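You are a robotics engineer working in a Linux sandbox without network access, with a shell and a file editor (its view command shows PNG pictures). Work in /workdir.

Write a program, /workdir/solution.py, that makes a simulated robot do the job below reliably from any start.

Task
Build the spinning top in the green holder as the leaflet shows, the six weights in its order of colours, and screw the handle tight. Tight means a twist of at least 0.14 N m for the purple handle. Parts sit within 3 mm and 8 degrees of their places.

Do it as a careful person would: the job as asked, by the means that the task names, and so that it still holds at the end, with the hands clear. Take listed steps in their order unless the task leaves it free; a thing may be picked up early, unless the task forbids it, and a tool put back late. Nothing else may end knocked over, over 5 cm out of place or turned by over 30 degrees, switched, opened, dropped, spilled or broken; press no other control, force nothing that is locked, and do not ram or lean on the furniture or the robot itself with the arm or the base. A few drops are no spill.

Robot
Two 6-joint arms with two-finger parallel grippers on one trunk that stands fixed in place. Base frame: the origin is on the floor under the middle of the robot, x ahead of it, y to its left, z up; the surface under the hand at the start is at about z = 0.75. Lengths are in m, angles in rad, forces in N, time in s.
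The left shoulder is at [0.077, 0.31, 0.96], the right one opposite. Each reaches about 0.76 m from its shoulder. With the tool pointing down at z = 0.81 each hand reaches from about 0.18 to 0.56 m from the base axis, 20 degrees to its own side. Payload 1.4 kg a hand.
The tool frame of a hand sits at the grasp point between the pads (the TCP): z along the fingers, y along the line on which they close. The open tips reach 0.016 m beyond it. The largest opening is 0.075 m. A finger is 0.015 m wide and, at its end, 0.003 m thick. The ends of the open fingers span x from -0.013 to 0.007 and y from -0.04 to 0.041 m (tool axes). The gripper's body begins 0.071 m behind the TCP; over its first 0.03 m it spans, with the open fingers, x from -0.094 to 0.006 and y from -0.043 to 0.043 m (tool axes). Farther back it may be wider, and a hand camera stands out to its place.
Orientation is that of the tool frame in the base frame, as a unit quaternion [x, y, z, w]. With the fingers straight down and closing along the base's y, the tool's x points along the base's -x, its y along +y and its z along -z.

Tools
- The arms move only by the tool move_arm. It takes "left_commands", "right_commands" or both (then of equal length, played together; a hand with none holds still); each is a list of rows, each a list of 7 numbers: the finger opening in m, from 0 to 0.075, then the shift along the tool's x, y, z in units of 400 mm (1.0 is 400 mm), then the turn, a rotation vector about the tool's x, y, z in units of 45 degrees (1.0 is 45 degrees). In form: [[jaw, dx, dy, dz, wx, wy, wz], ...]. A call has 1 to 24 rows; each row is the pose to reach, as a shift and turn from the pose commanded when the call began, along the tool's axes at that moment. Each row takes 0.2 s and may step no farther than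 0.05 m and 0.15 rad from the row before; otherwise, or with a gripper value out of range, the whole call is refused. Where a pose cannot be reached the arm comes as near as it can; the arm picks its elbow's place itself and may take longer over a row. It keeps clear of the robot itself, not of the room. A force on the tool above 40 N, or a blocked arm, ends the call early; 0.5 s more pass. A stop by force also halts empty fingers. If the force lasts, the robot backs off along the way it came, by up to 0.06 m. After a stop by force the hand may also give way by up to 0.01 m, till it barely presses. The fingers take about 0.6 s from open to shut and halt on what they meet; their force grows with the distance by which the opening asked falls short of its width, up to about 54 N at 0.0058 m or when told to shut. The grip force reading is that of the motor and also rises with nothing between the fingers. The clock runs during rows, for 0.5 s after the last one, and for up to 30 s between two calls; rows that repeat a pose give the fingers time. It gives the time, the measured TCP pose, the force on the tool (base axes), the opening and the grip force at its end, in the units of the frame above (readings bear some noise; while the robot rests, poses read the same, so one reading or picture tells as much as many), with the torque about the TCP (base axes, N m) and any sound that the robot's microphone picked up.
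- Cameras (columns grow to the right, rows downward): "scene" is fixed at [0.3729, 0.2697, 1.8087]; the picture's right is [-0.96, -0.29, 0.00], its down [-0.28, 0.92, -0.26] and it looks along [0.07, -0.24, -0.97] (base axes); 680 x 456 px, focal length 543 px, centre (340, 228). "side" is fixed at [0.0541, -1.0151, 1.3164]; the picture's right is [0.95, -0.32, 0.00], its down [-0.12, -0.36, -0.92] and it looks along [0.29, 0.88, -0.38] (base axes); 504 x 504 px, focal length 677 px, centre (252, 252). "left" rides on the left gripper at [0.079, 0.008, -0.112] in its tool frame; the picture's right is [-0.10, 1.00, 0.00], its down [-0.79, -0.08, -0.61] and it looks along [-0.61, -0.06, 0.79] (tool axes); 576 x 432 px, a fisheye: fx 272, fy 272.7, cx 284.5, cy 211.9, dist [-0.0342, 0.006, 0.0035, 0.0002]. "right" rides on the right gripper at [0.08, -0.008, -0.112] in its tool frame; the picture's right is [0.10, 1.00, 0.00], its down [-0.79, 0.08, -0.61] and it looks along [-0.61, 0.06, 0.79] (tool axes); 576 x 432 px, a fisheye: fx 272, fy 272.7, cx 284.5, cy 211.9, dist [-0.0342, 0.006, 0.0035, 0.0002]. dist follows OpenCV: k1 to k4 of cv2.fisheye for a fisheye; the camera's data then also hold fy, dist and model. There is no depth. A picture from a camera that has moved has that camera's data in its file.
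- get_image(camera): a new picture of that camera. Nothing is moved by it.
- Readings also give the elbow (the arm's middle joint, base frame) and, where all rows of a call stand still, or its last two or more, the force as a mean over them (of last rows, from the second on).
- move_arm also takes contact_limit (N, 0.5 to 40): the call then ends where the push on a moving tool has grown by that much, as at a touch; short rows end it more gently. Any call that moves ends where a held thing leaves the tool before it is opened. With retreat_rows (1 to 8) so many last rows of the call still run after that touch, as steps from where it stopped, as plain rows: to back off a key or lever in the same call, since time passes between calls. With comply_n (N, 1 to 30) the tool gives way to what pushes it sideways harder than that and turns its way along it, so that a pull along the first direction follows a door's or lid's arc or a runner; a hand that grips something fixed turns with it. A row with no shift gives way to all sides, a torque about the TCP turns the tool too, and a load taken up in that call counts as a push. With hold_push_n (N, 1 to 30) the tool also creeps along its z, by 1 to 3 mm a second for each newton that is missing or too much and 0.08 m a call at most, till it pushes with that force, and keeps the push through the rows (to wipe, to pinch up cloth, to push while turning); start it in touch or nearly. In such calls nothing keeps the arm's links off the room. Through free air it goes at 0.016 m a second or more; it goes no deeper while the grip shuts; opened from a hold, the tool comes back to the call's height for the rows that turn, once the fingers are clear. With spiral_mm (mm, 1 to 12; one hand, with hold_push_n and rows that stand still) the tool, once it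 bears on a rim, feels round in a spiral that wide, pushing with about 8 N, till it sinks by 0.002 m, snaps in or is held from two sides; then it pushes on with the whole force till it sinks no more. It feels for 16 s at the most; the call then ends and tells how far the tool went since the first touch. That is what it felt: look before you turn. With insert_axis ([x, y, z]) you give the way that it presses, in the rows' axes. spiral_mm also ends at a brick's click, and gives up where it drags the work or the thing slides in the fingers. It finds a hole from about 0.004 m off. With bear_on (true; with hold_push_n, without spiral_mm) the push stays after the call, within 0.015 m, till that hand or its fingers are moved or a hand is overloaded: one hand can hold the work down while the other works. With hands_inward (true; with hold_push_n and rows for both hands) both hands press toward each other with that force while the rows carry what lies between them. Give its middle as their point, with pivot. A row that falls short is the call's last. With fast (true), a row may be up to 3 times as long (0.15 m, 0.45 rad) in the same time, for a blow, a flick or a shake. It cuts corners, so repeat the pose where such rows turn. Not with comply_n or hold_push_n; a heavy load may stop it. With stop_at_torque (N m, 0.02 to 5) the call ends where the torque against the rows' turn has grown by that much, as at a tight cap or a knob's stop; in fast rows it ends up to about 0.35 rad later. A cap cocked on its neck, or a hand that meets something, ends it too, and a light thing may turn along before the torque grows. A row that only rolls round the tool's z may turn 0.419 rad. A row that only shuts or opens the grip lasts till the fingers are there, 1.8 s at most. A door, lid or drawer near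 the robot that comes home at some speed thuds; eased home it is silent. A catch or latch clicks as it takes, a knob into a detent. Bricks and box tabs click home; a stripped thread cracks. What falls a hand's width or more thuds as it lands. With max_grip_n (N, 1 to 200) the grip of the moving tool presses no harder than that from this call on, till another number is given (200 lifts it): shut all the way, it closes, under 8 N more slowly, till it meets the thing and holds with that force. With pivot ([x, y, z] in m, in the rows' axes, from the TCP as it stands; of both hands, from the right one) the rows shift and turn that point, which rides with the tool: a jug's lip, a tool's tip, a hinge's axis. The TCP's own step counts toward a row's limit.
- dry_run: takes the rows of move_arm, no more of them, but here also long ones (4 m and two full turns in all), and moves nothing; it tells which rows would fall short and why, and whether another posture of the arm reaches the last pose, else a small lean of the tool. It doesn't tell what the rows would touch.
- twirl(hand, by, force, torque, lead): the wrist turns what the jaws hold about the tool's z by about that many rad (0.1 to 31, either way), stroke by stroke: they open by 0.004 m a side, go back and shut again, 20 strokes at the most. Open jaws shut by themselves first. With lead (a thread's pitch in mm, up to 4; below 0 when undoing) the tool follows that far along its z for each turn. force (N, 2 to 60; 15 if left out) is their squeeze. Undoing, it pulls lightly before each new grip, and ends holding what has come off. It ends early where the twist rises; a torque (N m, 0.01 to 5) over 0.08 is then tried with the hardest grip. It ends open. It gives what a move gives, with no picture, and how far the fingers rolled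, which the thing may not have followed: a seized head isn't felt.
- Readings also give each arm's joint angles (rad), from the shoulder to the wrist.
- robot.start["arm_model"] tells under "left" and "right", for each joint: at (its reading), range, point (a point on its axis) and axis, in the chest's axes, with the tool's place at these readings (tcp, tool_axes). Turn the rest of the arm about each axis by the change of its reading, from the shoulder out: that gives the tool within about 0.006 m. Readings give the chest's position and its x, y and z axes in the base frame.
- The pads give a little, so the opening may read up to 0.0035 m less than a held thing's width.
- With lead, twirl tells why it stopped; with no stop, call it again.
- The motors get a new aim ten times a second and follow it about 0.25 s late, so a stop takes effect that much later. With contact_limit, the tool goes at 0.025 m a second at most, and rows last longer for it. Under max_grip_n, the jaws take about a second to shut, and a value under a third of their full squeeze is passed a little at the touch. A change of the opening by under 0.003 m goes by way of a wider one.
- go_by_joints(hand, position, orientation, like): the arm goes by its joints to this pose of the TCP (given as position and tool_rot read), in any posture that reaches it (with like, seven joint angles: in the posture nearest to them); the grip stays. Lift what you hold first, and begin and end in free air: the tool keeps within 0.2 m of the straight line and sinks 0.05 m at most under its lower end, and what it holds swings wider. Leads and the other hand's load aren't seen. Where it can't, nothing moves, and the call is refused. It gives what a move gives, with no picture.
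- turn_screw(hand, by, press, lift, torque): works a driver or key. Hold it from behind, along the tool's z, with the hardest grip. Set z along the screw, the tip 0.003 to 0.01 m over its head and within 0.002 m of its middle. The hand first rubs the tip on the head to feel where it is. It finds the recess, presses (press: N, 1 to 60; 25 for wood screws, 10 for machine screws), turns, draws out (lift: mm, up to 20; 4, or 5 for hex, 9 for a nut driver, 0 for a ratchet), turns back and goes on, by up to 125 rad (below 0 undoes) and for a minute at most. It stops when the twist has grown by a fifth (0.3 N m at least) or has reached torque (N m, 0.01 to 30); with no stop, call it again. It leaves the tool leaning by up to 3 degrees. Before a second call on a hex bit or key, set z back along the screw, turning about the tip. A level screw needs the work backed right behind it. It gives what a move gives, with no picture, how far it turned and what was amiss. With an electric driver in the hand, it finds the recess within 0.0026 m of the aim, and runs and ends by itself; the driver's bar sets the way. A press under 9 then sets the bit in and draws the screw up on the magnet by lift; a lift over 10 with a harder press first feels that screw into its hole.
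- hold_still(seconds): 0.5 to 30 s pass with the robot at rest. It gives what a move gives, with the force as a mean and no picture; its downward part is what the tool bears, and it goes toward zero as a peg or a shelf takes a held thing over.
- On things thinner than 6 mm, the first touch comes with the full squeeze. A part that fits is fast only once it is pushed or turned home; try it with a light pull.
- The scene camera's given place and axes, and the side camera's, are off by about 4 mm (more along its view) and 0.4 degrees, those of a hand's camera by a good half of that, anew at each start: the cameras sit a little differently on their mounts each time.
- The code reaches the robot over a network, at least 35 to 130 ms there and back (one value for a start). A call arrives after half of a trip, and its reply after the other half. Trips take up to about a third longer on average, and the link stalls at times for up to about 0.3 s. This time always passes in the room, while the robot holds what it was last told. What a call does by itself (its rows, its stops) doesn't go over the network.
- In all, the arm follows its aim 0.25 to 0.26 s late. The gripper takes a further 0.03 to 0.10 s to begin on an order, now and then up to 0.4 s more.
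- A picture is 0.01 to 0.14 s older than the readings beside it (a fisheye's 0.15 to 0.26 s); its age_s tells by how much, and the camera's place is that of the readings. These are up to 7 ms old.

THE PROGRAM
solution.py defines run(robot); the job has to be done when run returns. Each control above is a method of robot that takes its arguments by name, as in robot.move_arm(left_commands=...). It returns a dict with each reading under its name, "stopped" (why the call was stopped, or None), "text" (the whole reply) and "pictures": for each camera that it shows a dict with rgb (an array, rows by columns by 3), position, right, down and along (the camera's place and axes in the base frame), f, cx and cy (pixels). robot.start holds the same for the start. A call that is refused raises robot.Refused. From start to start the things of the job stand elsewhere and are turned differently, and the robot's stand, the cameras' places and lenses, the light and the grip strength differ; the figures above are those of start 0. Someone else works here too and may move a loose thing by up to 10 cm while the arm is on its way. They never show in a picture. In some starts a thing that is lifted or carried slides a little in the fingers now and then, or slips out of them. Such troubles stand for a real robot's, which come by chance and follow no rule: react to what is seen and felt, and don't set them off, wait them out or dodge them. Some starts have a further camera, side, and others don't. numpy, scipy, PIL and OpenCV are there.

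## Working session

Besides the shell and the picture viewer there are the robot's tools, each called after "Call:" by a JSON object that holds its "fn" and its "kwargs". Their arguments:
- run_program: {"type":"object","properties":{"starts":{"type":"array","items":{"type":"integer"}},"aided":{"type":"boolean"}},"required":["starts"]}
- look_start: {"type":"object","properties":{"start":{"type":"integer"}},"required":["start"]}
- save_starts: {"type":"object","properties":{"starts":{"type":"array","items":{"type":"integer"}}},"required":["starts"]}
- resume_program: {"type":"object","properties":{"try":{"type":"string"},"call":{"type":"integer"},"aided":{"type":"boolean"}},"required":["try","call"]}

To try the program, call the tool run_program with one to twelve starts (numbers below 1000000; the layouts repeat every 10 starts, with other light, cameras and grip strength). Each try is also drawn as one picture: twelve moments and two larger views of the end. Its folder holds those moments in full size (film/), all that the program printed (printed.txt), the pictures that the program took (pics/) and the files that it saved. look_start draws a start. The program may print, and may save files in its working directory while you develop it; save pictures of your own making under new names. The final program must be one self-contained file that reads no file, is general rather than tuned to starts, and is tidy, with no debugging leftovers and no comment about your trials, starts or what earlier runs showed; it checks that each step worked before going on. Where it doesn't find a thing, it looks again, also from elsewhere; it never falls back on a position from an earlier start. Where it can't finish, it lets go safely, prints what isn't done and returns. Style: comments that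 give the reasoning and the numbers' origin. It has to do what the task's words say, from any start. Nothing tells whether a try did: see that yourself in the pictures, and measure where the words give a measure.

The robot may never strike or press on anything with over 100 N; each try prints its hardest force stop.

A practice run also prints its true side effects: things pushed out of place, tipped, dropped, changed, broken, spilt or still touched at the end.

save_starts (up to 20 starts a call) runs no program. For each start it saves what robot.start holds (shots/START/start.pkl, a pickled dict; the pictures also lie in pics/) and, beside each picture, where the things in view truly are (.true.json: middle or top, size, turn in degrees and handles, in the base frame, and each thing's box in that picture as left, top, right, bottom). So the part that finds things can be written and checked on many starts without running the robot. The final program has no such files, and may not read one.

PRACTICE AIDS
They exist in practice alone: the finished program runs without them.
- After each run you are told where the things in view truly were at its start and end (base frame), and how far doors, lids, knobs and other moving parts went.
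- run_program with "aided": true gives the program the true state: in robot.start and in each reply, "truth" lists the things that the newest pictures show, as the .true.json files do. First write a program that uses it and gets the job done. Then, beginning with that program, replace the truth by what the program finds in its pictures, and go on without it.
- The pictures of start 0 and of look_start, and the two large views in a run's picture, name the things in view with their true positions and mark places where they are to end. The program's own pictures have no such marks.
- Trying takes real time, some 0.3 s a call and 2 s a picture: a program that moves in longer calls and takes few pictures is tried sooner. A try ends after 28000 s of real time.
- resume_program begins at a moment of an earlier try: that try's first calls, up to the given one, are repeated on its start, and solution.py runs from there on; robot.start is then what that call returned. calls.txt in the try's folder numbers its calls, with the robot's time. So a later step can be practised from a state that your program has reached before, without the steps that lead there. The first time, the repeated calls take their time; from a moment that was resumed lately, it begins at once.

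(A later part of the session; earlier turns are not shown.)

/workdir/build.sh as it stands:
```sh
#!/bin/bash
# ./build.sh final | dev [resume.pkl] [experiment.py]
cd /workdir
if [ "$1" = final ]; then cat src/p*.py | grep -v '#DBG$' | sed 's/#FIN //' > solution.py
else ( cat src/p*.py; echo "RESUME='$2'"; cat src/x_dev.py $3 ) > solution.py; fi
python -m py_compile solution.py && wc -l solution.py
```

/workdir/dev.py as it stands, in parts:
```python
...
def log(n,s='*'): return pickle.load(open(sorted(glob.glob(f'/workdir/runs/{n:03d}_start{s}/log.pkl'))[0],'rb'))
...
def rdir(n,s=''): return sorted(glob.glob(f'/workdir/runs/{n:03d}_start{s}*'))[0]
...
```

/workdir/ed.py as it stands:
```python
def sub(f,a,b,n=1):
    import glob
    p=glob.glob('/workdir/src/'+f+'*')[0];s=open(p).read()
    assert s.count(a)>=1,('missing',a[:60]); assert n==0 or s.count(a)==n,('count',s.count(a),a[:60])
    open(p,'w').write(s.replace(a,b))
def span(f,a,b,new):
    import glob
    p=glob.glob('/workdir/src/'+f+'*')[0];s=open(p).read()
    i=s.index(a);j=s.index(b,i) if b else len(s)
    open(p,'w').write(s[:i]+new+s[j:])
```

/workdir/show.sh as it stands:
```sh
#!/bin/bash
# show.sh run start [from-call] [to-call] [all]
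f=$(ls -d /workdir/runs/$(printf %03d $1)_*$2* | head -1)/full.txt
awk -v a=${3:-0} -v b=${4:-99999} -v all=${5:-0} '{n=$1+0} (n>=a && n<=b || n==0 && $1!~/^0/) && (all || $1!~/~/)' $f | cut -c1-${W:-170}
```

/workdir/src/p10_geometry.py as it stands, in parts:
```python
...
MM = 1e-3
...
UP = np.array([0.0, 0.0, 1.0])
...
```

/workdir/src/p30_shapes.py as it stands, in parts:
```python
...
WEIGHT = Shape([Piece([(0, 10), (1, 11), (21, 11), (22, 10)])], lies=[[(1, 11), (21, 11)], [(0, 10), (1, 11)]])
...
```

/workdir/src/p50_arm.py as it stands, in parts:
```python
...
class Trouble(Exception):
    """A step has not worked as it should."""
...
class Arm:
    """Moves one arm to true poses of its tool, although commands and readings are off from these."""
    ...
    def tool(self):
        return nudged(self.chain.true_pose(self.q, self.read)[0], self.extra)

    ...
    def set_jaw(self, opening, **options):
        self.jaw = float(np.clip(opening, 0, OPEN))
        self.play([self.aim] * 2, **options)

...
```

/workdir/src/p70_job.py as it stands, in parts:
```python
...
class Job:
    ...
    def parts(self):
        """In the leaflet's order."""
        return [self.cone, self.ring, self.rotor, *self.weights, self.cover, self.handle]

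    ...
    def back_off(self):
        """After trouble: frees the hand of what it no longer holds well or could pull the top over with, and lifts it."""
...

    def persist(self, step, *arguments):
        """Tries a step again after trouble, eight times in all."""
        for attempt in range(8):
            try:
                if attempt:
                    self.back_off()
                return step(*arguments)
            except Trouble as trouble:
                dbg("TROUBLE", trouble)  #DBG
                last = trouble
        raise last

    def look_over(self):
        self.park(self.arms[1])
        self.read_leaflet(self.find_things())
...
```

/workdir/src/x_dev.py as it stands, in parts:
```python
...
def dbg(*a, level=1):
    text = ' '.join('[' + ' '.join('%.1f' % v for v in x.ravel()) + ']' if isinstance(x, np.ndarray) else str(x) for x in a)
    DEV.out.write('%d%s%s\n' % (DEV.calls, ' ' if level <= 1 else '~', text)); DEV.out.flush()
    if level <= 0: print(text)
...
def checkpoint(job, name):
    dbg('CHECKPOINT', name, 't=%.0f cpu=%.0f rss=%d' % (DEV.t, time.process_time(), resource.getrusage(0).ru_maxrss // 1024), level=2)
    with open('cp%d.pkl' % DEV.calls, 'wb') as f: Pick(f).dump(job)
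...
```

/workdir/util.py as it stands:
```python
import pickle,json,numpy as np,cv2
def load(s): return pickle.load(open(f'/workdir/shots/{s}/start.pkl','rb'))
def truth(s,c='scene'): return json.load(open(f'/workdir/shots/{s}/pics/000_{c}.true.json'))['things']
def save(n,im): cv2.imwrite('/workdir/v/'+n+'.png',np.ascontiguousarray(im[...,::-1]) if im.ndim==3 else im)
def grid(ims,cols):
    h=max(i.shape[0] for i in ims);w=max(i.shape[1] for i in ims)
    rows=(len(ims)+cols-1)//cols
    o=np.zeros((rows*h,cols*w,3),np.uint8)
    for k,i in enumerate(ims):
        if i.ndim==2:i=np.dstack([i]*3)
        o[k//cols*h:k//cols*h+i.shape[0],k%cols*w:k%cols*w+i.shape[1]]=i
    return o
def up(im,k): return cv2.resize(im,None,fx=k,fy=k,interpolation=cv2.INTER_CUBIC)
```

```bash
cd /workdir && W=130 ./show.sh 23 start55 300 335 1 | grep -v "settle\|route\|look" | head -30; cat > d_trk.py <<'E'
from dev import *
n,s,name=int(sys.argv[1]),sys.argv[2],sys.argv[3]
L,K=pickle.load(open(rdir(n,s)+'/log.pkl','rb'));last=None
a,b=(int(x) for x in sys.argv[4:6]) if len(sys.argv)>4 else (0,9999)
for k in K:
    v=[(np.round(np.array(t['centre'])*1e3).astype(int).tolist(),t['tilt']) for t in k['truth'] if t['name']==name]
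    if v!=last and a<=k['call']<=b: print(k['call'],v)
    last=v
E
python d_trk.py 23 55 "red weight" 300 335 | head
```

```text
302~  on table 0.56 [0.4 0.3] 5
306~  in hand 0.57 [-0.6 -1.1 0.2 0.1 -0.4 -0.1] err(10.6 1.0 0.2)z784 t0.3/0 8
311~   lower lag -0.0 [-1.9 -0.6 1.4]
312~   lower lag 0.8 [-1.0 -0.4 2.4]
316~  on table 0.68 [0.7 1.2] 10
316~ plan red weight left inset 0 cost 1.7 lean 35 twist 0
321   on table 0.00 [-11.3 -8.5] 11
321 TROUBLE the red weight is not where it was
322~ plan red weight left inset 0 cost 1.4 lean 35 twist 8
325~  on table 0.73 [0.1 -0.0] 9
328~  on table 0.61 [-0.2 0.1] 13
331~  on table 0.59 [0.2 -0.1] 11
306 [([415, 29, 870], 1), ([683, -80, 784], 0)]
309 [([415, 29, 870], 1), ([460, -160, 804], 1)]
316 [([415, 29, 870], 1), ([460, -159, 761], 0)]
321 [([415, 29, 870], 1), ([514, -97, 761], 0)]
```

```bash
cd /workdir && cat > src/x5.py <<'E'
def experiment(job):
    """dev only: lets go of parts on the way, to practise the recovery"""
    rng = np.random.default_rng(int(abs(job.robot.start['pictures']['scene']['position'][0]) * 1e6))
    job.persist(job.look_over); checkpoint(job, 'surveyed')
    for thing in job.parts[1:]: job.persist(job.make_room, thing)
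    todo = [job.cone, job.ring, job.rotor, *job.weights[:3], job.cover, job.handle]
    faults = {id(t): rng.uniform(0.15, 0.99) for t, p in zip(todo, (.3, .3, .3, .5, .5, .5, .6, .8)) if rng.random() < p}
    _travel = Arm.travel
    def travel(self, postures):
        if id(self.held) in faults:
            share = faults.pop(id(self.held)); pts = [self.q] + postures
            i, f = divmod(share * len(postures), 1); i = int(i)
            _travel(self, postures[:i] + [pts[i] + f * (pts[i + 1] - pts[i])])
            dbg('DROP', self.held.name, '%.2f' % share, self.tool[:3, 3] / MM)
            self.set_jaw(self.width + 0.008); self.set_jaw(0)
            raise Trouble('left the tool')
        _travel(self, postures)
    Arm.travel = travel
    for thing in todo:
        checkpoint(job, thing.name)
        try: job.persist(job.add, thing); dbg('DONE', thing.name)
        except Trouble as e:
            dbg('GAVE UP', thing.name, e, level=0)
            if thing.shape is not WEIGHT: break
    job.persist(job.stand_back)
E
python - <<'E'
from ed import *
sub('p70','''    def persist(self, step, *arguments):
        """Tries a step again after trouble, eight times in all."""
        for attempt in range(8):
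            try:
                if attempt:
                    self.back_off()
                return step(*arguments)
            except Trouble as trouble:
                dbg("TROUBLE", trouble)  #DBG
                last = trouble
        raise last
''','''    def persist(self, step, *arguments):
        """Tries a step again after trouble, till the same trouble has come four times, or any ten times."""
        troubles = []
        while True:
            try:
                if troubles:
                    self.back_off()
                return step(*arguments)
            except Trouble as trouble:
                dbg("TROUBLE", trouble)  #DBG
                troubles.append(str(trouble))
                if troubles.count(str(trouble)) == 4 or len(troubles) == 10:
                    raise
''')
E
./build.sh dev "" src/x5.py; cat src/p30_shapes.py
```

```text
2071 solution.py
# ---------------------------------------------------------------- the parts' shapes

def girth(points, six):
    """The radius of the circle, or of the hexagon with a corner on x, that passes through each point."""
    x, y = np.abs(points[:, 0]), np.abs(points[:, 1])
    return np.maximum(x + y / np.sqrt(3), y * 2 / np.sqrt(3)) if six else np.hypot(x, y)


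class Piece:
    """A round or six-sided tube, given by its outer and inner (height, radius) profiles in mm."""

    def __init__(self, outer, inner=None, six=(False, False), centre=(0, 0, 0), rims=None):
        self.walls = [(np.array(p, float) * MM, s) for p, s in zip((outer, inner), six) if p is not None]
        self.centre = np.array(centre, float) * MM
        self.rims = rims  # The heights (mm) at which the profiles have sharp edges; None for all.
        self.fixed = self.fixed_edges()

    def contains(self, points, grow=0.0):
        outer = self.walls[0][0]
        p = points - self.centre
        found = ((p[..., 2] > outer[0, 0] - grow) & (p[..., 2] < outer[-1, 0] + grow)
                 & (p[..., 0] ** 2 + p[..., 1] ** 2 < (outer[:, 1].max() + grow) ** 2))
        p = p[found]
        inside = np.ones(len(p), bool)
        for (profile, six), side in zip(self.walls, (1, -1)):
            inside &= side * (np.interp(p[:, 2], *profile.T) - girth(p, six)) > -grow
        found[found] = inside
        return found

    @staticmethod
    def line(a, b):
        n = max(1, int(np.linalg.norm(b - a) / (1.5 * MM)))
        return np.c_[a + (np.arange(n)[:, None] + 0.5) / n * (b - a), np.tile(unit(b - a), (n, 1))]

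    def fixed_edges(self):
        edges = [np.zeros((0, 6))]
        for inner, (profile, six) in enumerate(self.walls):
            corners = heading(np.arange(7) * 60 * DEG)[:, None] * profile[:, 1:] + profile[:, :1] * UP
            for i, (z, r) in enumerate(profile):
                if six and i and not inner:
                    edges += [self.line(*corners[k, i - 1:i + 1]) for k in range(6)]
                if r < 2.5 * MM or not (self.rims is None or np.isclose(z / MM, self.rims).any()):
                    continue
                if six:
                    edges += [self.line(*corners[k:k + 2, i]) for k in range(6)]
                else:
                    a = np.linspace(0, 2 * np.pi, 12 * int(np.sqrt(r / MM) + 0.7), endpoint=False)
                    edges.append(np.c_[r * heading(a) + z * UP, heading(a + np.pi / 2)])
        return np.vstack(edges)

    def edges(self, eye):
        """Rows of a point and a direction on its sharp edges and on its outline as seen from `eye`."""
        edges, eye = [self.fixed], eye - self.centre
        profile, six = self.walls[0]
        for (z0, r0), (z1, r1) in zip(profile, [] if six else profile[1:]):
            cosine = (r0 + (r1 - r0) / (z1 - z0) * (eye[2] - z0)) / np.hypot(*eye[:2])
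            for side in (1, -1) if abs(cosine) < 0.9 else ():
                out = heading(np.arctan2(eye[1], eye[0]) + side * np.arccos(cosine))
                edges.append(self.line(r0 * out + z0 * UP, r1 * out + z1 * UP))
        return np.vstack(edges) + np.r_[self.centre, 0, 0, 0]


class Shape:
    """A part, standing as it does in the top, with its origin in the middle of its foot."""

    def __init__(self, pieces, six_fold=False, stands=True, lies=(), usual=0.6):
        self.pieces, self.six_fold = pieces, six_fold
        self.usual = usual  # The share of its edges that a picture of it in the fingers usually shows.
        self.height, self.radius = np.vstack([piece.walls[0][0] for piece in pieces]).max(0)
        self.middle = self.height / 2 * UP
        self.reach = np.hypot(self.radius, self.height / 2)
        self.skin = np.vstack([piece.edges(np.array([1.0, 0, 0]))[::3, :3] for piece in pieces])
        # Points well inside the main piece: in any picture they fall on the part's own colour.
        profile = pieces[0].walls[0][0]
        z = np.linspace(profile[0, 0], profile[-1, 0], 52)[6:-6]
        self.body = 0.6 * np.interp(z, *profile.T)[:, None] * heading(2.4 * np.arange(40)) + z[:, None] * UP
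        self.centre = np.average(z, weights=np.interp(z, *profile.T) ** 2) * UP
        # The ways in which it rests, with its centre over the origin. For each way of lying,
        # `lies` gives the two (height, radius) points in mm that touch the table.
        self.rests = [np.eye(4)] if stands else []
        for (z0, r0), (z1, r1) in np.array(lies) * MM:
            R = rotv([np.arctan2(z1 - z0, r1 - r0), 0, 0])
            self.rests.append(pose(R, np.r_[-(R @ self.centre)[:2], -(R @ [0, -r0, z0])[2]]))

    def hides(self, points, eye, grow):
        """Whether it lies between each point and the eye, all in its own frame."""
        hidden = np.zeros(len(points), bool)
        toward = unit(eye - points)
        nearest = np.clip(((self.middle - points) * toward).sum(1), 0, np.linalg.norm(eye - points, axis=1))
        near = np.linalg.norm(points + nearest[:, None] * toward - self.middle, axis=1) < self.reach + 3 * MM
        if near.any():
            steps = np.arange(0.8 * MM, 2 * self.reach, 1.2 * MM + max(grow, 0))
            far = np.maximum(nearest[near, None] - self.reach, 0) + steps
            along = points[near, None] + far[..., None] * toward[near, None]
            hidden[near] = np.any([piece.contains(along, grow).any(1) for piece in self.pieces], 0)
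        return hidden

    def edges(self, eye):
        edges = np.vstack([piece.edges(eye) for piece in self.pieces])
        return edges[~self.hides(edges[:, :3], eye, -0.1 * MM)]

    def distance(self, points):
        """Roughly how far each point is from its outside; below zero if within."""
        least = np.full(len(points), np.inf)
        for piece in self.pieces:
            (profile, six), p = piece.walls[0], points - piece.centre
            across = girth(p, six) - np.interp(p[:, 2], *profile.T)
            along = np.maximum(profile[0, 0] - p[:, 2], p[:, 2] - profile[-1, 0])
            least = np.minimum(least, np.maximum(across * (0.87 if six else 1), along))
        return least


# The parts' measures in mm, taken from hand-camera pictures from many sides. Radii of six-sided
# walls go to the corners.
CUPS = 40.3 * heading(-np.arange(6) * 60 * DEG)  # clockwise, seen from above
HOLDER = Shape([Piece([(6, 29.3), (52, 29.3)], [(22, 9.8), (52, 21.4)], six=(False, True), rims=[6, 52]),
                Piece([(0, 46.1), (6, 46.1)])], six_fold=True)
CONE = Shape([Piece([(0, 2.6), (98.6, 40.7)], [(20, 0), (86, 27), (87, 33), (98.6, 38)], (True, True), rims=[98.6]),
              Piece([(60, 3.9), (153.9, 3.9), (155.7, 2.5)], rims=[155.7])],
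             six_fold=True, stands=False, lies=[[(0, 2.3), (98.6, 35.3)]])
RING = Shape([Piece([(0, 17), (15.3, 33.6)], [(0, 8.1), (2.7, 8.1), (4.6, 12.9), (15.2, 27)], six=(True, False),
                    rims=[2.7, 4.6, 15.3])], six_fold=True, usual=0.45)
ROTOR = Shape([Piece([(5, 57.6), (9, 57.7)]), Piece([(9, 12), (32.4, 12)], [(10, 4.5), (32.4, 4.5)], rims=[9, 32.4])]
              + [Piece([(9, 14.6), (18, 14.6)], [(9, 11.6), (18, 12.5)], centre=cup) for cup in CUPS],
              six_fold=True, usual=0.55)
WEIGHT = Shape([Piece([(0, 10), (1, 11), (21, 11), (22, 10)])], lies=[[(1, 11), (21, 11)], [(0, 10), (1, 11)]])
COVER = Shape([Piece([(0, 54.2), (3, 54.2)], rims=[3]),
               Piece([(3, 12), (16, 12)], [(4, 4.5), (16, 4.5)], rims=[3, 16])], usual=0.5)
HANDLE = Shape([Piece([(0, 13.3), (14.1, 13.3), (20, 7.8), (42, 7.8), (46, 9.2), (53, 8.7), (56, 4)], rims=[0, 14.1, 53])],
               lies=[[(14.1, 13.3), (53, 8.7)]], usual=0.55)


class Thing:
    """One part of the job. T is its pose as last seen, or None while it isn't found."""

    def __init__(self, name, shape, colour):
        self.name, self.shape, self.colour = name, shape, colour
        self.T = None
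        self.built_in = False

    @property
    def centre(self):
        return apply(self.T, self.shape.centre)
```

Call:
{"fn": "run_program", "kwargs": {"starts": [60,61,63,64,65,66,67,69], "aided": true}}

```text
start 60: the program ran to its end; ended at 779 s after 499 calls; force stops 0; side effects: none; picture: runs/024_start60/film.png
truly, at the start (base frame, m): orange cone middle [0.336, 0.206, 0.777], turned 6.0 degrees; white ring middle [0.459, 0.189, 0.758], turned 34.0 degrees; green rotor middle [0.622, 0.147, 0.766], turned -138.0 degrees; red weight middle [0.402, -0.022, 0.761], turned -84.0 degrees; yellow weight middle [0.414, -0.099, 0.761], turned -86.0 degrees; blue weight middle [0.513, 0.12, 0.761], turned 87.0 degrees; red weight middle [0.422, -0.239, 0.761], turned -169.0 degrees; yellow weight middle [0.297, 0.023, 0.761], turned -41.0 degrees; blue weight middle [0.317, -0.16, 0.761], turned 176.0 degrees; clear cover middle [0.573, -0.059, 0.758], turned -89.0 degrees; purple handle middle [0.354, -0.002, 0.778], turned 58.0 degrees; brown cone middle [0.6, -0.211, 0.772], turned -10.0 degrees; brown cone middle [0.597, -0.359, 0.772], turned 174.0 degrees
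truly, at the end (base frame, m): orange cone middle [0.45, 0.049, 0.834], turned 30.0 degrees; white ring middle [0.45, 0.049, 0.847], turned 30.0 degrees; green rotor middle [0.45, 0.048, 0.865], turned -150.0 degrees; red weight middle [0.402, -0.022, 0.761], turned -84.0 degrees; yellow weight middle [0.45, 0.009, 0.869], turned -76.0 degrees; blue weight middle [0.485, 0.028, 0.87], turned 56.0 degrees; red weight middle [0.416, 0.029, 0.87], turned -134.0 degrees; yellow weight middle [0.297, 0.023, 0.761], turned -41.0 degrees; blue weight middle [0.317, -0.16, 0.761], turned 176.0 degrees; clear cover middle [0.449, 0.048, 0.89], turned -72.0 degrees; purple handle middle [0.465, 0.109, 0.761], turned 55.0 degrees; glue bottle middle [0.57, -0.5, 0.804], turned -80.0 degrees; cone holder middle [0.555, -0.61, 0.776], turned -90.0 degrees; brown cone middle [0.597, -0.359, 0.772], turned 174.0 degrees; brown cone middle [0.6, -0.211, 0.772], turned -10.0 degrees
GAVE UP purple handle no hand can take the purple handle to its place
calls 499 t 778.7 cpu 150 tight False

start 61: the program ran to its end; ended at 994 s after 675 calls; force stops 0; side effects: none; picture: runs/024_start61/film.png
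truly, at the start (base frame, m): orange cone middle [0.336, 0.106, 0.777], turned 6.0 degrees; white ring middle [0.467, 0.073, 0.758], turned 66.0 degrees; green rotor middle [0.597, 0.154, 0.766], turned 75.0 degrees; red weight middle [0.42, -0.156, 0.761], turned 106.0 degrees; yellow weight middle [0.568, -0.176, 0.761], turned 71.0 degrees; blue weight middle [0.436, -0.313, 0.761], turned -129.0 degrees; red weight middle [0.462, -0.209, 0.761], turned -166.0 degrees; yellow weight middle [0.56, -0.012, 0.761], turned -71.0 degrees; blue weight middle [0.411, -0.215, 0.761], turned 85.0 degrees; clear cover middle [0.665, -0.059, 0.758], turned 107.0 degrees; purple handle middle [0.362, -0.151, 0.778], turned -11.0 degrees; brown cone middle [0.6, -0.311, 0.772], turned -10.0 degrees; brown cone middle [0.597, -0.459, 0.772], turned 174.0 degrees; brown cone middle [0.7, -0.311, 0.772], turned -2.0 degrees
truly, at the end (base frame, m): orange cone middle [0.45, -0.051, 0.834], turned 30.0 degrees; white ring middle [0.45, -0.051, 0.847], turned 30.0 degrees; green rotor middle [0.45, -0.051, 0.865], turned 30.0 degrees; red weight middle [0.421, -0.159, 0.761], turned 108.0 degrees; yellow weight middle [0.568, -0.176, 0.761], turned 71.0 degrees; blue weight middle [0.436, -0.313, 0.761], turned -129.0 degrees; red weight middle [0.416, -0.072, 0.87], turned -146.0 degrees; yellow weight middle [0.451, -0.091, 0.869], turned -19.0 degrees; blue weight middle [0.485, -0.071, 0.869], turned 83.0 degrees; clear cover middle [0.451, -0.051, 0.89], turned 115.0 degrees; purple handle middle [0.451, -0.052, 0.934], turned -27.0 degrees; brown cone middle [0.597, -0.459, 0.772], turned 174.0 degrees; glue bottle middle [0.57, -0.6, 0.804], turned -80.0 degrees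; brown cone middle [0.6, -0.311, 0.772], turned -10.0 degrees; cone holder middle [0.555, -0.71, 0.776], turned -90.0 degrees
GAVE UP blue weight the blue weight is not where it was
calls 675 t 994.4 cpu 156 tight False

start 63: the program ran to its end; ended at 238 s after 131 calls; force stops 0; side effects: none; picture: runs/024_start63/film.png
truly, at the start (base frame, m): orange cone middle [0.233, 0.101, 0.777], turned 51.0 degrees; white ring middle [0.387, -0.065, 0.758], turned 22.0 degrees; green rotor middle [0.514, 0.284, 0.766], turned 21.0 degrees; red weight middle [0.547, -0.081, 0.761], turned -101.0 degrees; yellow weight middle [0.579, -0.152, 0.761], turned 122.0 degrees; blue weight middle [0.441, 0.201, 0.761], turned -59.0 degrees; red weight middle [0.661, -0.156, 0.761], turned 127.0 degrees; yellow weight middle [0.505, -0.048, 0.761], turned -52.0 degrees; blue weight middle [0.533, 0.011, 0.761], turned -146.0 degrees; clear cover middle [0.603, 0.123, 0.758], turned -27.0 degrees; purple handle middle [0.315, 0.204, 0.778], turned 30.0 degrees; leaflet middle [0.702, 0.401, 0.883], turned -46.0 degrees
truly, at the end (base frame, m): orange cone middle [0.216, 0.052, 0.777], turned -163.0 degrees; white ring middle [0.387, -0.065, 0.758], turned 22.0 degrees; green rotor middle [0.514, 0.284, 0.766], turned 21.0 degrees; red weight middle [0.547, -0.081, 0.761], turned -101.0 degrees; yellow weight middle [0.579, -0.152, 0.761], turned 122.0 degrees; blue weight middle [0.441, 0.201, 0.761], turned -59.0 degrees; red weight middle [0.661, -0.156, 0.761], turned 127.0 degrees; yellow weight middle [0.505, -0.048, 0.761], turned -52.0 degrees; blue weight middle [0.533, 0.011, 0.761], turned -146.0 degrees; clear cover middle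 [0.603, 0.123, 0.758], turned -27.0 degrees; purple handle middle [0.315, 0.204, 0.778], turned 30.0 degrees; olive crate middle [0.29, 0.615, 0.815], turned -48.0 degrees; leaflet middle [0.702, 0.401, 0.883], turned -46.0 degrees
GAVE UP orange cone the arm fell short of a pose
calls 131 t 238.1 cpu 47 tight False

start 64: the program ran to its end; ended at 1189 s after 709 calls; force stops 0; side effects: none; picture: runs/024_start64/film.png
truly, at the start (base frame, m): orange cone middle [0.336, 0.206, 0.777], turned 6.0 degrees; white ring middle [0.466, 0.166, 0.758], turned -68.0 degrees; green rotor middle [0.624, 0.175, 0.766], turned 38.0 degrees; red weight middle [0.293, -0.075, 0.761], turned 22.0 degrees; yellow weight middle [0.476, -0.182, 0.761], turned -30.0 degrees; blue weight middle [0.629, 0.022, 0.761], turned -95.0 degrees; red weight middle [0.339, -0.115, 0.761], turned 51.0 degrees; yellow weight middle [0.454, -0.056, 0.761], turned -119.0 degrees; blue weight middle [0.429, -0.115, 0.761], turned -37.0 degrees; clear cover middle [0.583, -0.07, 0.758], turned 4.0 degrees; purple handle middle [0.403, -0.018, 0.778], turned 18.0 degrees; glue bottle middle [0.57, -0.5, 0.804], turned -80.0 degrees; cone holder middle [0.555, -0.61, 0.776], turned -90.0 degrees; brown cone middle [0.597, -0.359, 0.772], turned 174.0 degrees
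truly, at the end (base frame, m): orange cone middle [0.45, 0.049, 0.834], turned 30.0 degrees; white ring middle [0.45, 0.049, 0.847], turned -90.0 degrees; green rotor middle [0.45, 0.048, 0.865], turned 29.0 degrees; red weight middle [0.293, -0.075, 0.761], turned 22.0 degrees; yellow weight middle [0.45, 0.009, 0.869], turned -7.0 degrees; blue weight middle [0.485, 0.028, 0.869], turned -100.0 degrees; red weight middle [0.415, 0.029, 0.87], turned 171.0 degrees; yellow weight middle [0.445, -0.059, 0.761], turned -120.0 degrees; blue weight middle [0.429, -0.115, 0.761], turned -37.0 degrees; clear cover middle [0.48, -0.04, 0.772], turned 26.0 degrees; purple handle middle [0.402, -0.018, 0.778], turned 18.0 degrees; glue bottle middle [0.57, -0.5, 0.804], turned -80.0 degrees; cone holder middle [0.555, -0.61, 0.776], turned -90.0 degrees; brown cone middle [0.597, -0.359, 0.772], turned 174.0 degrees; brown cone middle [0.6, -0.211, 0.772], turned -10.0 degrees
GAVE UP clear cover the clear cover is nowhere to be seen
calls 709 t 1189.2 cpu 185 tight False

start 65: the program ran to its end; ended at 960 s after 614 calls; force stops 0; side effects: none; picture: runs/024_start65/film.png
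truly, at the start (base frame, m): orange cone middle [0.336, 0.206, 0.777], turned 6.0 degrees; white ring middle [0.43, -0.052, 0.758], turned -22.0 degrees; green rotor middle [0.562, 0.244, 0.766], turned -119.0 degrees; red weight middle [0.502, -0.158, 0.761], turned 84.0 degrees; yellow weight middle [0.316, -0.154, 0.761], turned -54.0 degrees; blue weight middle [0.335, 0.007, 0.761], turned 8.0 degrees; red weight middle [0.683, -0.079, 0.761], turned 55.0 degrees; yellow weight middle [0.535, 0.121, 0.761], turned 65.0 degrees; blue weight middle [0.349, -0.238, 0.761], turned 154.0 degrees; clear cover middle [0.626, 0.068, 0.758], turned -93.0 degrees; purple handle middle [0.284, 0.076, 0.778], turned 25.0 degrees; brown cone middle [0.6, -0.211, 0.772], turned -10.0 degrees; brown cone middle [0.597, -0.359, 0.772], turned 174.0 degrees
truly, at the end (base frame, m): orange cone middle [0.45, 0.05, 0.834], turned 28.0 degrees; white ring middle [0.45, 0.05, 0.847], turned -32.0 degrees; green rotor middle [0.45, 0.05, 0.865], turned -152.0 degrees; red weight middle [0.502, -0.158, 0.761], turned 84.0 degrees; yellow weight middle [0.449, 0.011, 0.87], turned -46.0 degrees; blue weight middle [0.335, 0.007, 0.761], turned 8.0 degrees; red weight middle [0.415, 0.031, 0.87], turned 95.0 degrees; yellow weight middle [0.306, 0.228, 0.761], turned -14.0 degrees; blue weight middle [0.484, 0.029, 0.87], turned -162.0 degrees; clear cover middle [0.45, 0.049, 0.89], turned -98.0 degrees; purple handle middle [0.45, 0.049, 0.934], turned 56.0 degrees; glue bottle middle [0.57, -0.5, 0.804], turned -80.0 degrees; cone holder middle [0.555, -0.61, 0.776], turned -90.0 degrees; brown cone middle [0.597, -0.359, 0.772], turned 174.0 degrees
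calls 614 t 959.5 cpu 141 tight False

start 66: the program ran to its end; ended at 586 s after 398 calls; force stops 0; side effects: none; picture: runs/024_start66/film.png
truly, at the start (base frame, m): orange cone middle [0.269, 0.136, 0.777], turned 51.0 degrees; white ring middle [0.391, 0.34, 0.758], turned 110.0 degrees; green rotor middle [0.595, 0.298, 0.766], turned 148.0 degrees; red weight middle [0.464, -0.078, 0.761], turned -12.0 degrees; yellow weight middle [0.569, 0.03, 0.761], turned 81.0 degrees; blue weight middle [0.525, -0.127, 0.761], turned 49.0 degrees; red weight middle [0.653, -0.027, 0.761], turned -47.0 degrees; yellow weight middle [0.337, 0.199, 0.761], turned 133.0 degrees; blue weight middle [0.51, -0.054, 0.761], turned 166.0 degrees; clear cover middle [0.636, 0.136, 0.758], turned -50.0 degrees; purple handle middle [0.418, 0.017, 0.778], turned 111.0 degrees
truly, at the end (base frame, m): orange cone middle [0.46, 0.106, 0.834], turned 73.0 degrees; white ring middle [0.46, 0.106, 0.847], turned 73.0 degrees; green rotor middle [0.461, 0.106, 0.865], turned 134.0 degrees; red weight middle [0.449, 0.069, 0.87], turned 1.0 degrees; yellow weight middle [0.489, 0.078, 0.87], turned 87.0 degrees; blue weight middle [0.525, -0.127, 0.761], turned 49.0 degrees; red weight middle [0.653, -0.027, 0.761], turned -47.0 degrees; yellow weight middle [0.337, 0.199, 0.761], turned 133.0 degrees; blue weight middle [0.5, 0.116, 0.87], turned -179.0 degrees; clear cover middle [0.461, 0.106, 0.89], turned -54.0 degrees; purple handle middle [0.461, 0.106, 0.934], turned 49.0 degrees; olive crate middle [0.325, 0.651, 0.815], turned -48.0 degrees
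calls 398 t 586.2 cpu 73 tight False

start 67: the program ran to its end; ended at 660 s after 461 calls; force stops 0; side effects: none; picture: runs/024_start67/film.png
truly, at the start (base frame, m): orange cone middle [0.336, 0.206, 0.777], turned 6.0 degrees; white ring middle [0.446, 0.249, 0.758], turned 4.0 degrees; green rotor middle [0.62, 0.109, 0.766], turned -59.0 degrees; red weight middle [0.4, -0.108, 0.761], turned 3.0 degrees; yellow weight middle [0.466, -0.08, 0.761], turned -84.0 degrees; blue weight middle [0.437, -0.194, 0.761], turned -161.0 degrees; red weight middle [0.42, -0.242, 0.761], turned 84.0 degrees; yellow weight middle [0.354, 0.065, 0.761], turned -145.0 degrees; blue weight middle [0.351, -0.145, 0.761], turned 10.0 degrees; clear cover middle [0.58, -0.045, 0.758], turned -11.0 degrees; purple handle middle [0.505, 0.163, 0.778], turned -127.0 degrees; brown cone middle [0.6, -0.211, 0.772], turned -10.0 degrees; brown cone middle [0.597, -0.359, 0.772], turned 174.0 degrees; brown cone middle [0.7, -0.211, 0.772], turned -2.0 degrees
truly, at the end (base frame, m): orange cone middle [0.45, 0.05, 0.834], turned 28.0 degrees; white ring middle [0.45, 0.05, 0.847], turned -32.0 degrees; green rotor middle [0.449, 0.05, 0.865], turned -92.0 degrees; red weight middle [0.4, -0.108, 0.761], turned 3.0 degrees; yellow weight middle [0.466, -0.08, 0.761], turned -84.0 degrees; blue weight middle [0.437, -0.194, 0.761], turned -161.0 degrees; red weight middle [0.414, 0.03, 0.87], turned 115.0 degrees; yellow weight middle [0.448, 0.009, 0.87], turned 160.0 degrees; blue weight middle [0.483, 0.029, 0.87], turned -112.0 degrees; clear cover middle [0.45, 0.05, 0.89], turned 3.0 degrees; purple handle middle [0.45, 0.049, 0.934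], turned 179.0 degrees; glue bottle middle [0.57, -0.5, 0.804], turned -80.0 degrees; cone holder middle [0.555, -0.61, 0.776], turned -90.0 degrees; brown cone middle [0.597, -0.359, 0.772], turned 174.0 degrees; brown cone middle [0.6, -0.211, 0.772], turned -10.0 degrees
calls 461 t 660.1 cpu 87 tight False

start 69: the program ran to its end; ended at 622 s after 400 calls; force stops 0; side effects: none; picture: runs/024_start69/film.png
truly, at the start (base frame, m): orange cone middle [0.269, 0.066, 0.777], turned 51.0 degrees; white ring middle [0.359, -0.129, 0.758], turned -170.0 degrees; green rotor middle [0.399, 0.202, 0.766], turned -107.0 degrees; red weight middle [0.551, -0.099, 0.761], turned 51.0 degrees; yellow weight middle [0.478, -0.11, 0.761], turned -76.0 degrees; blue weight middle [0.539, -0.171, 0.761], turned -135.0 degrees; red weight middle [0.636, -0.081, 0.761], turned -144.0 degrees; yellow weight middle [0.528, 0.287, 0.761], turned 90.0 degrees; blue weight middle [0.58, -0.211, 0.761], turned -159.0 degrees; clear cover middle [0.608, 0.081, 0.758], turned 65.0 degrees; purple handle middle [0.505, 0.133, 0.778], turned -115.0 degrees
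truly, at the end (base frame, m): orange cone middle [0.46, 0.035, 0.834], turned 135.0 degrees; white ring middle [0.46, 0.035, 0.847], turned -165.0 degrees; green rotor middle [0.46, 0.034, 0.865], turned -106.0 degrees; red weight middle [0.45, -0.004, 0.87], turned 66.0 degrees; yellow weight middle [0.478, -0.11, 0.761], turned -76.0 degrees; blue weight middle [0.497, 0.043, 0.873], turned -107.0 degrees; red weight middle [0.636, -0.081, 0.761], turned -144.0 degrees; yellow weight middle [0.489, 0.006, 0.869], turned 78.0 degrees; blue weight middle [0.58, -0.211, 0.761], turned -159.0 degrees; clear cover middle [0.46, 0.034, 0.892], turned 51.0 degrees; purple handle middle [0.505, 0.133, 0.778], turned -115.0 degrees; olive crate middle [0.325, 0.58, 0.815], turned -48.0 degrees
GAVE UP blue weight the blue weight is not where it was
GAVE UP clear cover the top does not stand upright in the holder
calls 400 t 621.9 cpu 88 tight False
```

```bash
cd /workdir; for s in 60 61 63 69; do echo == $s; W=125 ./show.sh 24 start$s | grep -v "leaflet\|calls\|on table\|route" | uniq -f1 | head -48; done
```

```text
== 60
42 ASIDE blue weight [514.7 119.1] [465.0 290.0]
97 DONE orange cone
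131 DONE white ring
165 DONE green rotor
196 DONE blue weight
226 DONE yellow weight
256 DONE red weight
291 SEATED clear cover 0.23 [-0.0 -0.3 -0.0 0.3 -0.0 0.0] err(1.2 -1.5 -0.1)z890 t0.9/1
291 DONE clear cover
306 DROP purple handle 0.97 [447.2 43.3 960.0]
307   ! move_arm ['heard: thud']
308 TROUBLE left the tool
318 NOT SEATED purple handle 0.00 [0.4 -1.1 0.1 0.2 0.1 0.0] none
358 TROUBLE no hand can take the purple handle to its place
365 NOT SEATED purple handle 0.00 [-0.8 -1.1 0.2 -0.0 -0.1 -0.0] none
405 TROUBLE no hand can take the purple handle to its place
412 NOT SEATED purple handle 0.00 [-0.9 -0.9 0.3 0.1 0.1 0.0] none
452 TROUBLE no hand can take the purple handle to its place
459 NOT SEATED purple handle 0.00 [-0.8 -0.9 0.4 0.1 0.1 0.0] none
499 TROUBLE no hand can take the purple handle to its place
499 GAVE UP purple handle no hand can take the purple handle to its place
== 61
74 DONE orange cone
106 DONE white ring
138 DONE green rotor
154 DROP blue weight 0.76 [486.4 -71.8 940.1]
156 TROUBLE left the tool
166 NOT SEATED blue weight 0.45 [-6.8 1.3 5.6 1.6 37.2 -0.0] err(4.8 0.5 -1.5)z874 t38.2/58
166  plan blue weight right inset 0 cost 8.1 lean 44 twist -19
166 ASIDE blue weight [482.1 -69.1] [420.0 125.0]
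171 TROUBLE the blue weight is not where it was
179 NOT SEATED blue weight 0.46 [-6.8 1.3 5.6 1.8 37.2 -0.0] err(4.7 0.3 -1.4)z874 t38.2/58
179  plan blue weight right inset 0 cost 8.1 lean 44 twist -19
179 ASIDE blue weight [481.9 -69.2] [420.0 125.0]
183 TROUBLE the blue weight is not where it was
191 NOT SEATED blue weight 0.42 [-6.9 1.3 5.8 1.7 37.3 -0.0] err(4.7 0.3 -1.3)z874 t38.3/58
191  plan blue weight right inset 0 cost 8.1 lean 44 twist -19
191 ASIDE blue weight [481.9 -69.2] [420.0 125.0]
195 TROUBLE the blue weight is not where it was
203 NOT SEATED blue weight 0.42 [-6.8 0.5 5.5 1.7 37.1 -0.0] err(4.9 -0.5 -1.5)z874 t38.0/58
203  plan blue weight right inset 0 cost 8.0 lean 44 twist -5
203 ASIDE blue weight [482.1 -70.0] [420.0 125.0]
207 TROUBLE the blue weight is not where it was
207 GAVE UP blue weight the blue weight is not where it was
207  plan yellow weight left inset 0 cost 7.5 lean 35 twist -24
237 DONE yellow weight
266 DONE red weight
293   BLOCKED clear cover [1.9 0.1 5.9] [-2.4 -1.7 7.5]
306   BLOCKED clear cover [1.7 0.0 5.8] [-2.2 -0.9 9.0]
315   BLOCKED clear cover [7.9 0.5 30.0] [-1.2 -1.2 4.4]
325   BLOCKED clear cover [1.6 -0.3 6.2] [-2.8 -2.4 6.6]
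338   BLOCKED clear cover [2.3 -0.3 5.7] [-3.4 -1.7 7.8]
351   BLOCKED clear cover [1.5 -0.5 5.9] [-5.6 -2.4 7.0]
361   BLOCKED clear cover [9.1 -0.1 29.9] [-0.2 0.7 5.7]
373   BLOCKED clear cover [1.9 -1.2 5.8] [-3.4 -1.7 6.9]
374 TROUBLE the clear cover does not go in
388   BLOCKED clear cover [2.1 -0.6 5.5] [-2.7 -2.2 8.0]
397   BLOCKED clear cover [1.6 -0.3 5.5] [-3.2 -2.9 8.0]
407   BLOCKED clear cover [1.6 -0.5 5.6] [-2.7 -2.0 10.5]
416   BLOCKED clear cover [1.6 -0.6 5.7] [-2.2 -0.6 6.9]
428   BLOCKED clear cover [1.6 -0.6 5.7] [-0.9 -0.4 6.9]
438   BLOCKED clear cover [1.5 -0.8 5.6] [-2.3 -0.4 8.5]
446   BLOCKED clear cover [9.5 -0.5 30.1] [-2.0 -1.7 6.0]
455   BLOCKED clear cover [1.3 -1.1 5.5] [-1.5 -0.8 6.3]
456 TROUBLE the clear cover does not go in
472   BLOCKED clear cover [2.5 -0.5 5.5] [-3.8 -2.9 7.8]
482   BLOCKED clear cover [1.7 -0.7 5.5] [-1.2 -1.2 8.3]
493   BLOCKED clear cover [1.6 -0.7 5.5] [-1.2 -0.2 8.5]
502   BLOCKED clear cover [1.3 -1.0 5.1] [-1.9 -2.1 6.7]
514   BLOCKED clear cover [1.9 -0.0 4.6] [-1.7 -1.8 5.1]
== 63
57 DROP orange cone 0.54 [399.4 62.0 972.0]
59 TROUBLE left the tool
68 NOT SEATED orange cone 0.00 [0.3 -0.5 -0.1 0.2 -0.4 -0.0] none
107  plan orange cone right inset 0 cost 10.3 lean 40 twist 14
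112   ! move_arm ["right hand out of reach, approached as far as the arm can: row 6 (row 6: the arm would meet the robot's bo
112 TROUBLE the arm fell short of a pose
114  plan orange cone right inset 0 cost 10.0 lean 40 twist 14
118   ! move_arm ["right hand out of reach, approached as far as the arm can: row 6 (row 6: the arm would meet the robot's bo
118 TROUBLE the arm fell short of a pose
120  plan orange cone right inset 0 cost 10.0 lean 40 twist 14
124   ! move_arm ["right hand out of reach, approached as far as the arm can: row 6 (row 6: the arm would meet the robot's bo
124 TROUBLE the arm fell short of a pose
126  plan orange cone right inset 0 cost 10.0 lean 40 twist 14
130   ! move_arm ["right hand out of reach, approached as far as the arm can: row 6 (row 6: the arm would meet the robot's bo
130 TROUBLE the arm fell short of a pose
130 GAVE UP orange cone the arm fell short of a pose
== 69
58 DROP orange cone 0.25 [322.9 22.6 850.6]
60 TROUBLE left the tool
70 NOT SEATED orange cone 0.00 [0.4 -0.8 -0.5 0.3 0.7 -1.5] none
140 DONE orange cone
174 DONE white ring
207 DONE green rotor
223 DROP blue weight 0.57 [497.0 42.8 946.0]
225 TROUBLE left the tool
235 NOT SEATED blue weight 0.66 [3.0 2.6 5.9 16.9 -31.0 -0.0] err(0.8 -0.7 0.2)z873 t34.3/37
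247 TROUBLE the blue weight is not where it was
255 NOT SEATED blue weight 0.63 [3.1 2.5 5.9 16.8 -31.0 -0.0] err(0.9 -0.7 0.3)z873 t34.3/37
264 TROUBLE the blue weight is not where it was
272 NOT SEATED blue weight 0.65 [2.9 2.7 5.9 16.6 -31.3 -0.0] err(0.7 -0.6 0.3)z873 t34.5/37
283 TROUBLE the blue weight is not where it was
284 ASIDE blue weight [580.4 -208.9] [495.0 -220.0]
291 TROUBLE the blue weight is not where it was
291 GAVE UP blue weight the blue weight is not where it was
319 DONE yellow weight
347 DONE red weight
364 DROP clear cover 0.88 [461.6 35.6 969.8]
366 TROUBLE left the tool
375 TROUBLE the top does not stand upright in the holder
399 GAVE UP clear cover the top does not stand upright in the holder
```

```bash
cd /workdir && for s in 64 65 66 67; do echo == $s; W=110 ./show.sh 24 start$s | grep -v "leaflet\|calls\|on table\|route\|NOT SEATED.* 0.0\|left the tool\|thud" | uniq -f1 | head -32; done; cat src/p20_camera.py | sed -n 1,150p
```

```text
== 64
75 DONE orange cone
109 DONE white ring
145 DONE green rotor
145  plan blue weight right inset 0 cost 8.1 lean 44 twist 0
145 ASIDE blue weight [634.6 21.5] [630.0 80.0]
160 DROP blue weight 0.18 [630.1 33.7 801.8]
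241 DONE blue weight
272 DONE yellow weight
287 DROP red weight 0.43 [377.8 -71.1 868.2]
338  plan red weight right inset 0 cost 19.7 lean 82 twist 20
338  plan red weight right inset 0 cost 41.5 lean 40 twist 21
338 ASIDE red weight [328.8 -147.7] [360.0 -130.0]
395 DONE red weight
412 DROP clear cover 0.99 [453.1 40.7 956.1]
424 NOT SEATED clear cover 0.11 [3.5 -2.9 5.7 13.6 6.8 -0.0] none
463 found yellow weight 0.00 none
463 found clear cover 0.18 none
490 found yellow weight 0.00 none
490 found clear cover 0.20 none
490 TROUBLE the clear cover is nowhere to be seen
536 found yellow weight 0.00 none
536 found clear cover 0.22 none
563 found yellow weight 0.00 none
563 found clear cover 0.21 none
563 TROUBLE the clear cover is nowhere to be seen
609 found yellow weight 0.00 none
609 found clear cover 0.19 none
636 found yellow weight 0.00 none
636 found clear cover 0.19 none
636 TROUBLE the clear cover is nowhere to be seen
682 found yellow weight 0.00 none
682 found clear cover 0.17 none
== 65
58 DROP orange cone 0.21 [349.1 142.3 852.1]
139 DONE orange cone
174 DONE white ring
212 DONE green rotor
243 DONE blue weight
243  plan yellow weight left inset 0 cost 5.4 lean 17 twist -24
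260 DROP yellow weight 0.63 [454.9 53.4 982.7]
310 found yellow weight 0.00 none
365 DONE yellow weight
365  plan red weight right inset 0 cost 13.9 lean 55 twist -24
365  plan red weight right inset 5 cost 12.0 lean 55 twist -16
365  plan red weight right inset 10 cost 10.4 lean 55 twist -16
365  plan red weight right inset 0 cost 7.8 lean 55 twist -24
365  plan red weight right inset 5 cost 6.0 lean 55 twist -16
365 ASIDE red weight [693.3 -75.6] [435.0 -160.0]
428 DONE red weight
459 DONE clear cover
477 DROP purple handle 0.92 [445.8 48.8 962.9]
528  plan purple handle left inset 0 cost 34.3 lean 70 twist 100
560   BLOCKED purple handle [0.8 -1.6 11.8] [-3.4 2.8 4.8]
573   BLOCKED purple handle [2.3 -1.2 11.5] [-4.7 2.9 5.4]
585   BLOCKED purple handle [2.1 -3.7 12.1] [-0.7 -0.7 1.8]
590   TREMBLE [0.6 0.2 2.3 -0.5 1.5 -0.0]
613 DONE purple handle
== 66
42 found green rotor 0.50 err(-0.0 -0.8 0.2)z766 t0.0/0
58 DROP orange cone 0.70 [451.1 106.1 1001.3]
69 DONE orange cone
86 DROP white ring 0.52 [455.0 106.5 991.9]
97 DONE white ring
134 DONE green rotor
163 DONE blue weight
194 DONE yellow weight
218   BLOCKED red weight [0.7 0.5 8.2] [0.5 -0.8 8.6]
229 DONE red weight
264 DONE clear cover
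281 DROP purple handle 0.32 [418.9 11.6 910.5]
360   BLOCKED purple handle [2.9 2.3 14.1] [-1.6 -1.3 3.4]
369   BLOCKED purple handle [4.0 2.5 14.4] [-0.9 -0.9 4.2]
380   BLOCKED purple handle [5.4 4.1 14.4] [1.5 2.1 4.4]
397 DONE purple handle
== 67
73 DONE orange cone
108 DONE white ring
144 DONE green rotor
159 DROP blue weight 0.20 [353.1 -140.1 820.9]
238 DONE blue weight
238  plan yellow weight left inset 0 cost 8.5 lean 44 twist 24
238 ASIDE yellow weight [357.5 67.3] [300.0 20.0]
297 DONE yellow weight
312 DROP red weight 0.30 [419.6 -241.0 830.6]
396 DONE red weight
428 SEATED clear cover 0.34 [-0.1 -0.4 -0.0 -0.3 -0.4 -0.0] err(3.2 1.5 0.2)z890 t1.0/1
428 DONE clear cover
460 DONE purple handle
# ---------------------------------------------------------------- cameras and their true poses

def sample(image, uv):
    """Values of an image at pixel positions of any shape."""
    flat = np.asarray(uv, np.float32).reshape(-1, 2)
    grid = np.vstack([flat, np.zeros((256 - len(flat) % 256, 2), np.float32)]).reshape(-1, 256, 2)
    out = cv2.remap(image, grid, None, cv2.INTER_LINEAR, borderMode=cv2.BORDER_REPLICATE).astype(np.float32, copy=False)
    return out.reshape((-1,) + image.shape[2:])[:len(flat)].reshape(np.shape(uv)[:-1] + image.shape[2:])


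# Hue from and to in degrees, least saturation and least value against the table's. Under all lights
# the parts' hues lie near red 0, orange 20, yellow 47, green 140, blue 221 and purple 250.
HUES = {"red": (-22, 10, 0.28, 0.3), "orange": (10, 33, 0.5, 0.2), "yellow": (36, 62, 0.4, 0.3),
        "green": (105, 175, 0.28, 0.05), "blue": (208, 235, 0.36, 0.2), "purple": (238, 285, 0.28, 0.12),
        "olive": (60, 150, 0.12, 0.02)}
# A finger's wedge at several z of the tool: the x of its sloping back, and its thickness.
FINGER = np.array([(-62, -96, 27), (-47, -94, 27), (-37, -60, 21), (-22, -38, 12), (-14, -31, 8), (3, -15, 4.5),
                   (15.5, -4, 3)]).T * MM
GAMMA = 2.2  # The usual tone curve of a camera.
PAD = np.array([0, 0, 8 * MM])  # The middle of the pads' ends, in the tool frame.


def level_grid(z, step):
    """Points on a level all over what the hands can reach in front of the robot."""
    x, y = np.meshgrid(np.arange(0.12, 0.84, step), np.arange(-0.46, 0.5, step))
    return np.dstack([x, y, np.full_like(x, z)])


def stressed(rgb):
    """Colours with hue stressed over brightness, so that edges of parts outdo those of shadows."""
    return 1.3 * rgb - 0.7 * rgb.mean(-1, keepdims=True)


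def edge_directions(image):
    """Cosine and sine of twice each pixel's gradient angle, fading out where there is only noise."""
    gx, gy = cv2.Sobel(image, -1, 1, 0) / 8, cv2.Sobel(image, -1, 0, 1) / 8
    xx, yy, xy = (gx * gx).sum(2), (gy * gy).sum(2), (gx * gy).sum(2)
    level = 0.5 * (xx + yy + cv2.dilate(xx + yy, np.ones((3, 3)))) + 2.0 ** 2
    return np.dstack([xx - yy, 2 * xy]) / level[..., None]


class Camera:
    """A picture with its lens. T is the camera's pose: x right, y down, z along its view."""

    def __init__(self, picture):
        self.rgb = np.asarray(picture["rgb"])
        self.h, self.w = self.rgb.shape[:2]
        axes = np.array([picture["right"], picture["down"], picture["along"]], float).T
        self.T = pose(Rotation.from_matrix(axes).as_matrix(), picture["position"])
        self.f = np.array([picture["f"], picture.get("fy", picture["f"])], float)
        self.c = np.array([picture["cx"], picture["cy"]], float)
        self.fisheye = picture.get("model") == "fisheye"
        self.k = np.array(picture["dist"], float) if self.fisheye else None
        self.mount, self.jaw = None, None  # For a hand's camera: its pose in the tool frame, and the opening.

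    def bend(self, angle):
        s = angle * angle
        return 1 + s * (self.k[0] + s * (self.k[1] + s * (self.k[2] + s * self.k[3])))

    def project(self, points):
        X = (np.asarray(points, float) - self.T[:3, 3]) @ self.T[:3, :3]
        if not self.fisheye:
            return X[..., :2] / np.maximum(X[..., 2:], MM) * self.f + self.c
        r = np.hypot(X[..., :1], X[..., 1:2]) + 1e-12
        angle = np.arctan2(r, X[..., 2:])
        return X[..., :2] / r * angle * self.bend(angle) * self.f + self.c

    def rays(self, uv):
        m = (np.asarray(uv, float) - self.c) / self.f
        if not self.fisheye:
            return unit(np.concatenate([m, np.ones_like(m[..., :1])], -1)) @ self.T[:3, :3].T
        angle = bent = np.linalg.norm(m, axis=-1, keepdims=True)
        for _ in range(6):
            angle = bent / self.bend(angle)
        return np.concatenate([unit(m) * np.sin(angle), np.cos(angle)], -1) @ self.T[:3, :3].T

    def on_level(self, uv, z):
        d = self.rays(uv)
        return self.T[:3, 3] + d * ((z - self.T[2, 3]) / np.minimum(d[..., 2:], -1e-3))

    def slopes(self, points):
        """The points' pixels and the slopes (n, 2, 3) of these by the points' positions."""
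        uv = self.project(points[:, None] + 1e-5 * np.eye(4, 3))
        return uv[:, 3], ((uv[:, :3] - uv[:, 3:]) / 1e-5).transpose(0, 2, 1)

    def covers(self, uv, margin=3):
        inside = (uv >= margin).all(-1) & (uv <= [self.w - 1 - margin, self.h - 1 - margin]).all(-1)
        if self.fisheye:  # Its picture circle is about as wide as the picture.
            inside &= np.linalg.norm(uv - self.c, axis=-1) < self.w / 2 - 6 - margin
        return inside

    def behind_fingers(self, points, margin=1.5 * MM):
        if self.mount is None:
            return np.zeros(len(points), bool)
        eye, p = self.mount[:3, 3], apply(self.mount @ inv(self.T), points)
        ray = p - eye
        hidden = -ray[:, 0] > ray[:, 2] * np.tan(53 * DEG)  # Rays flatter than this meet the gripper's body.
        for z in np.r_[np.arange(-62, 0, 4), np.arange(0, 17.1, 1.7)] * MM:
            x, y = (eye + ray * ((z - eye[2]) / np.maximum(ray[:, 2:], MM)))[:, :2].T
            back, thickness = np.interp(z, FINGER[0], FINGER[1]), np.interp(z, FINGER[0], FINGER[2])
            out = np.abs(y) - self.jaw / 2
            hidden |= (z < p[:, 2]) & (x > back - margin) & (x < 7 * MM + margin) & (out > -margin) & (out < thickness + margin)
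        return hidden

    @cached_property
    def colours(self):
        """For each colour, where the picture shows it. The table in front of the robot serves as white."""
        rgb = cv2.GaussianBlur(self.rgb.astype(np.float32), (0, 0), 0.7)
        uv = self.project(level_grid(TABLE, 10 * MM)[15:-15, 15:-15])
        table = sample(rgb, uv[self.covers(uv)]) if self.covers(uv).sum() > 50 else rgb[::8, ::8].reshape(-1, 3)
        white = np.median(table[table.mean(1) >= 0.6 * np.percentile(table.mean(1), 90)], 0)
        hue, saturation, value = cv2.split(cv2.cvtColor(rgb / (white + 1), cv2.COLOR_RGB2HSV))
        masks = {"dark": value < 0.5, "pale or shaded": (saturation < 0.33) & (value > 0.2)}
        for name, (low, high, least, dark) in HUES.items():
            tinted = ((hue - low) % 360 < high - low) & (saturation > least)
            masks[name], masks[name + " or shaded"] = tinted & (value > dark), tinted & (value > dark / 3)
        return {name: mask.astype(np.uint8) for name, mask in masks.items()}

    @cached_property
    def contrast(self):
        return stressed(cv2.GaussianBlur(self.rgb.astype(np.float32), (0, 0), 0.7))

    @cached_property
    def light(self):
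        """The picture without its tone curve, under which blur would shift every edge toward its dark side."""
        return cv2.GaussianBlur((self.rgb.astype(np.float32) / 255) ** GAMMA, (0, 0), 0.7)

    @cached_property
    def grain(self):
        return edge_directions(self.contrast)

    def same_as(self, other):
        """Whether another picture shows the same, but for grain and brightness."""
        a, b = (np.log(cv2.GaussianBlur(each.rgb[:self.h // 2].mean(2), (0, 0), 1.5) + 20) for each in (self, other))
        return (np.abs(a - b - np.median(a - b)) > 0.15).mean() < 0.005

    def shrink(self):
        """Frees what was derived from the picture."""
        for name in ("colours", "contrast", "light", "grain"):
            self.__dict__.pop(name, None)

    def specks(self):
        """Pixels of small dark spots on even, light ground: the stains of the table top."""
        rgb = cv2.GaussianBlur(self.rgb.astype(np.float32), (0, 0), 1.0)
        grey = np.log(rgb.mean(2) + 4)
        spot = cv2.GaussianBlur(grey, (0, 0), 2.6) - cv2.GaussianBlur(grey, (0, 0), 0.6)
        grain = cv2.medianBlur(np.clip(np.abs(spot) * 4000, 0, 255).astype(np.uint8), 25) / 4000 * 1.48
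        v, u = np.nonzero((spot == cv2.dilate(spot, np.ones((7, 7)))) & (spot > np.maximum(4.5 * grain, 0.012)))
        keep = self.covers(np.c_[u, v], 8)
        u, v = u[keep], v[keep]
```

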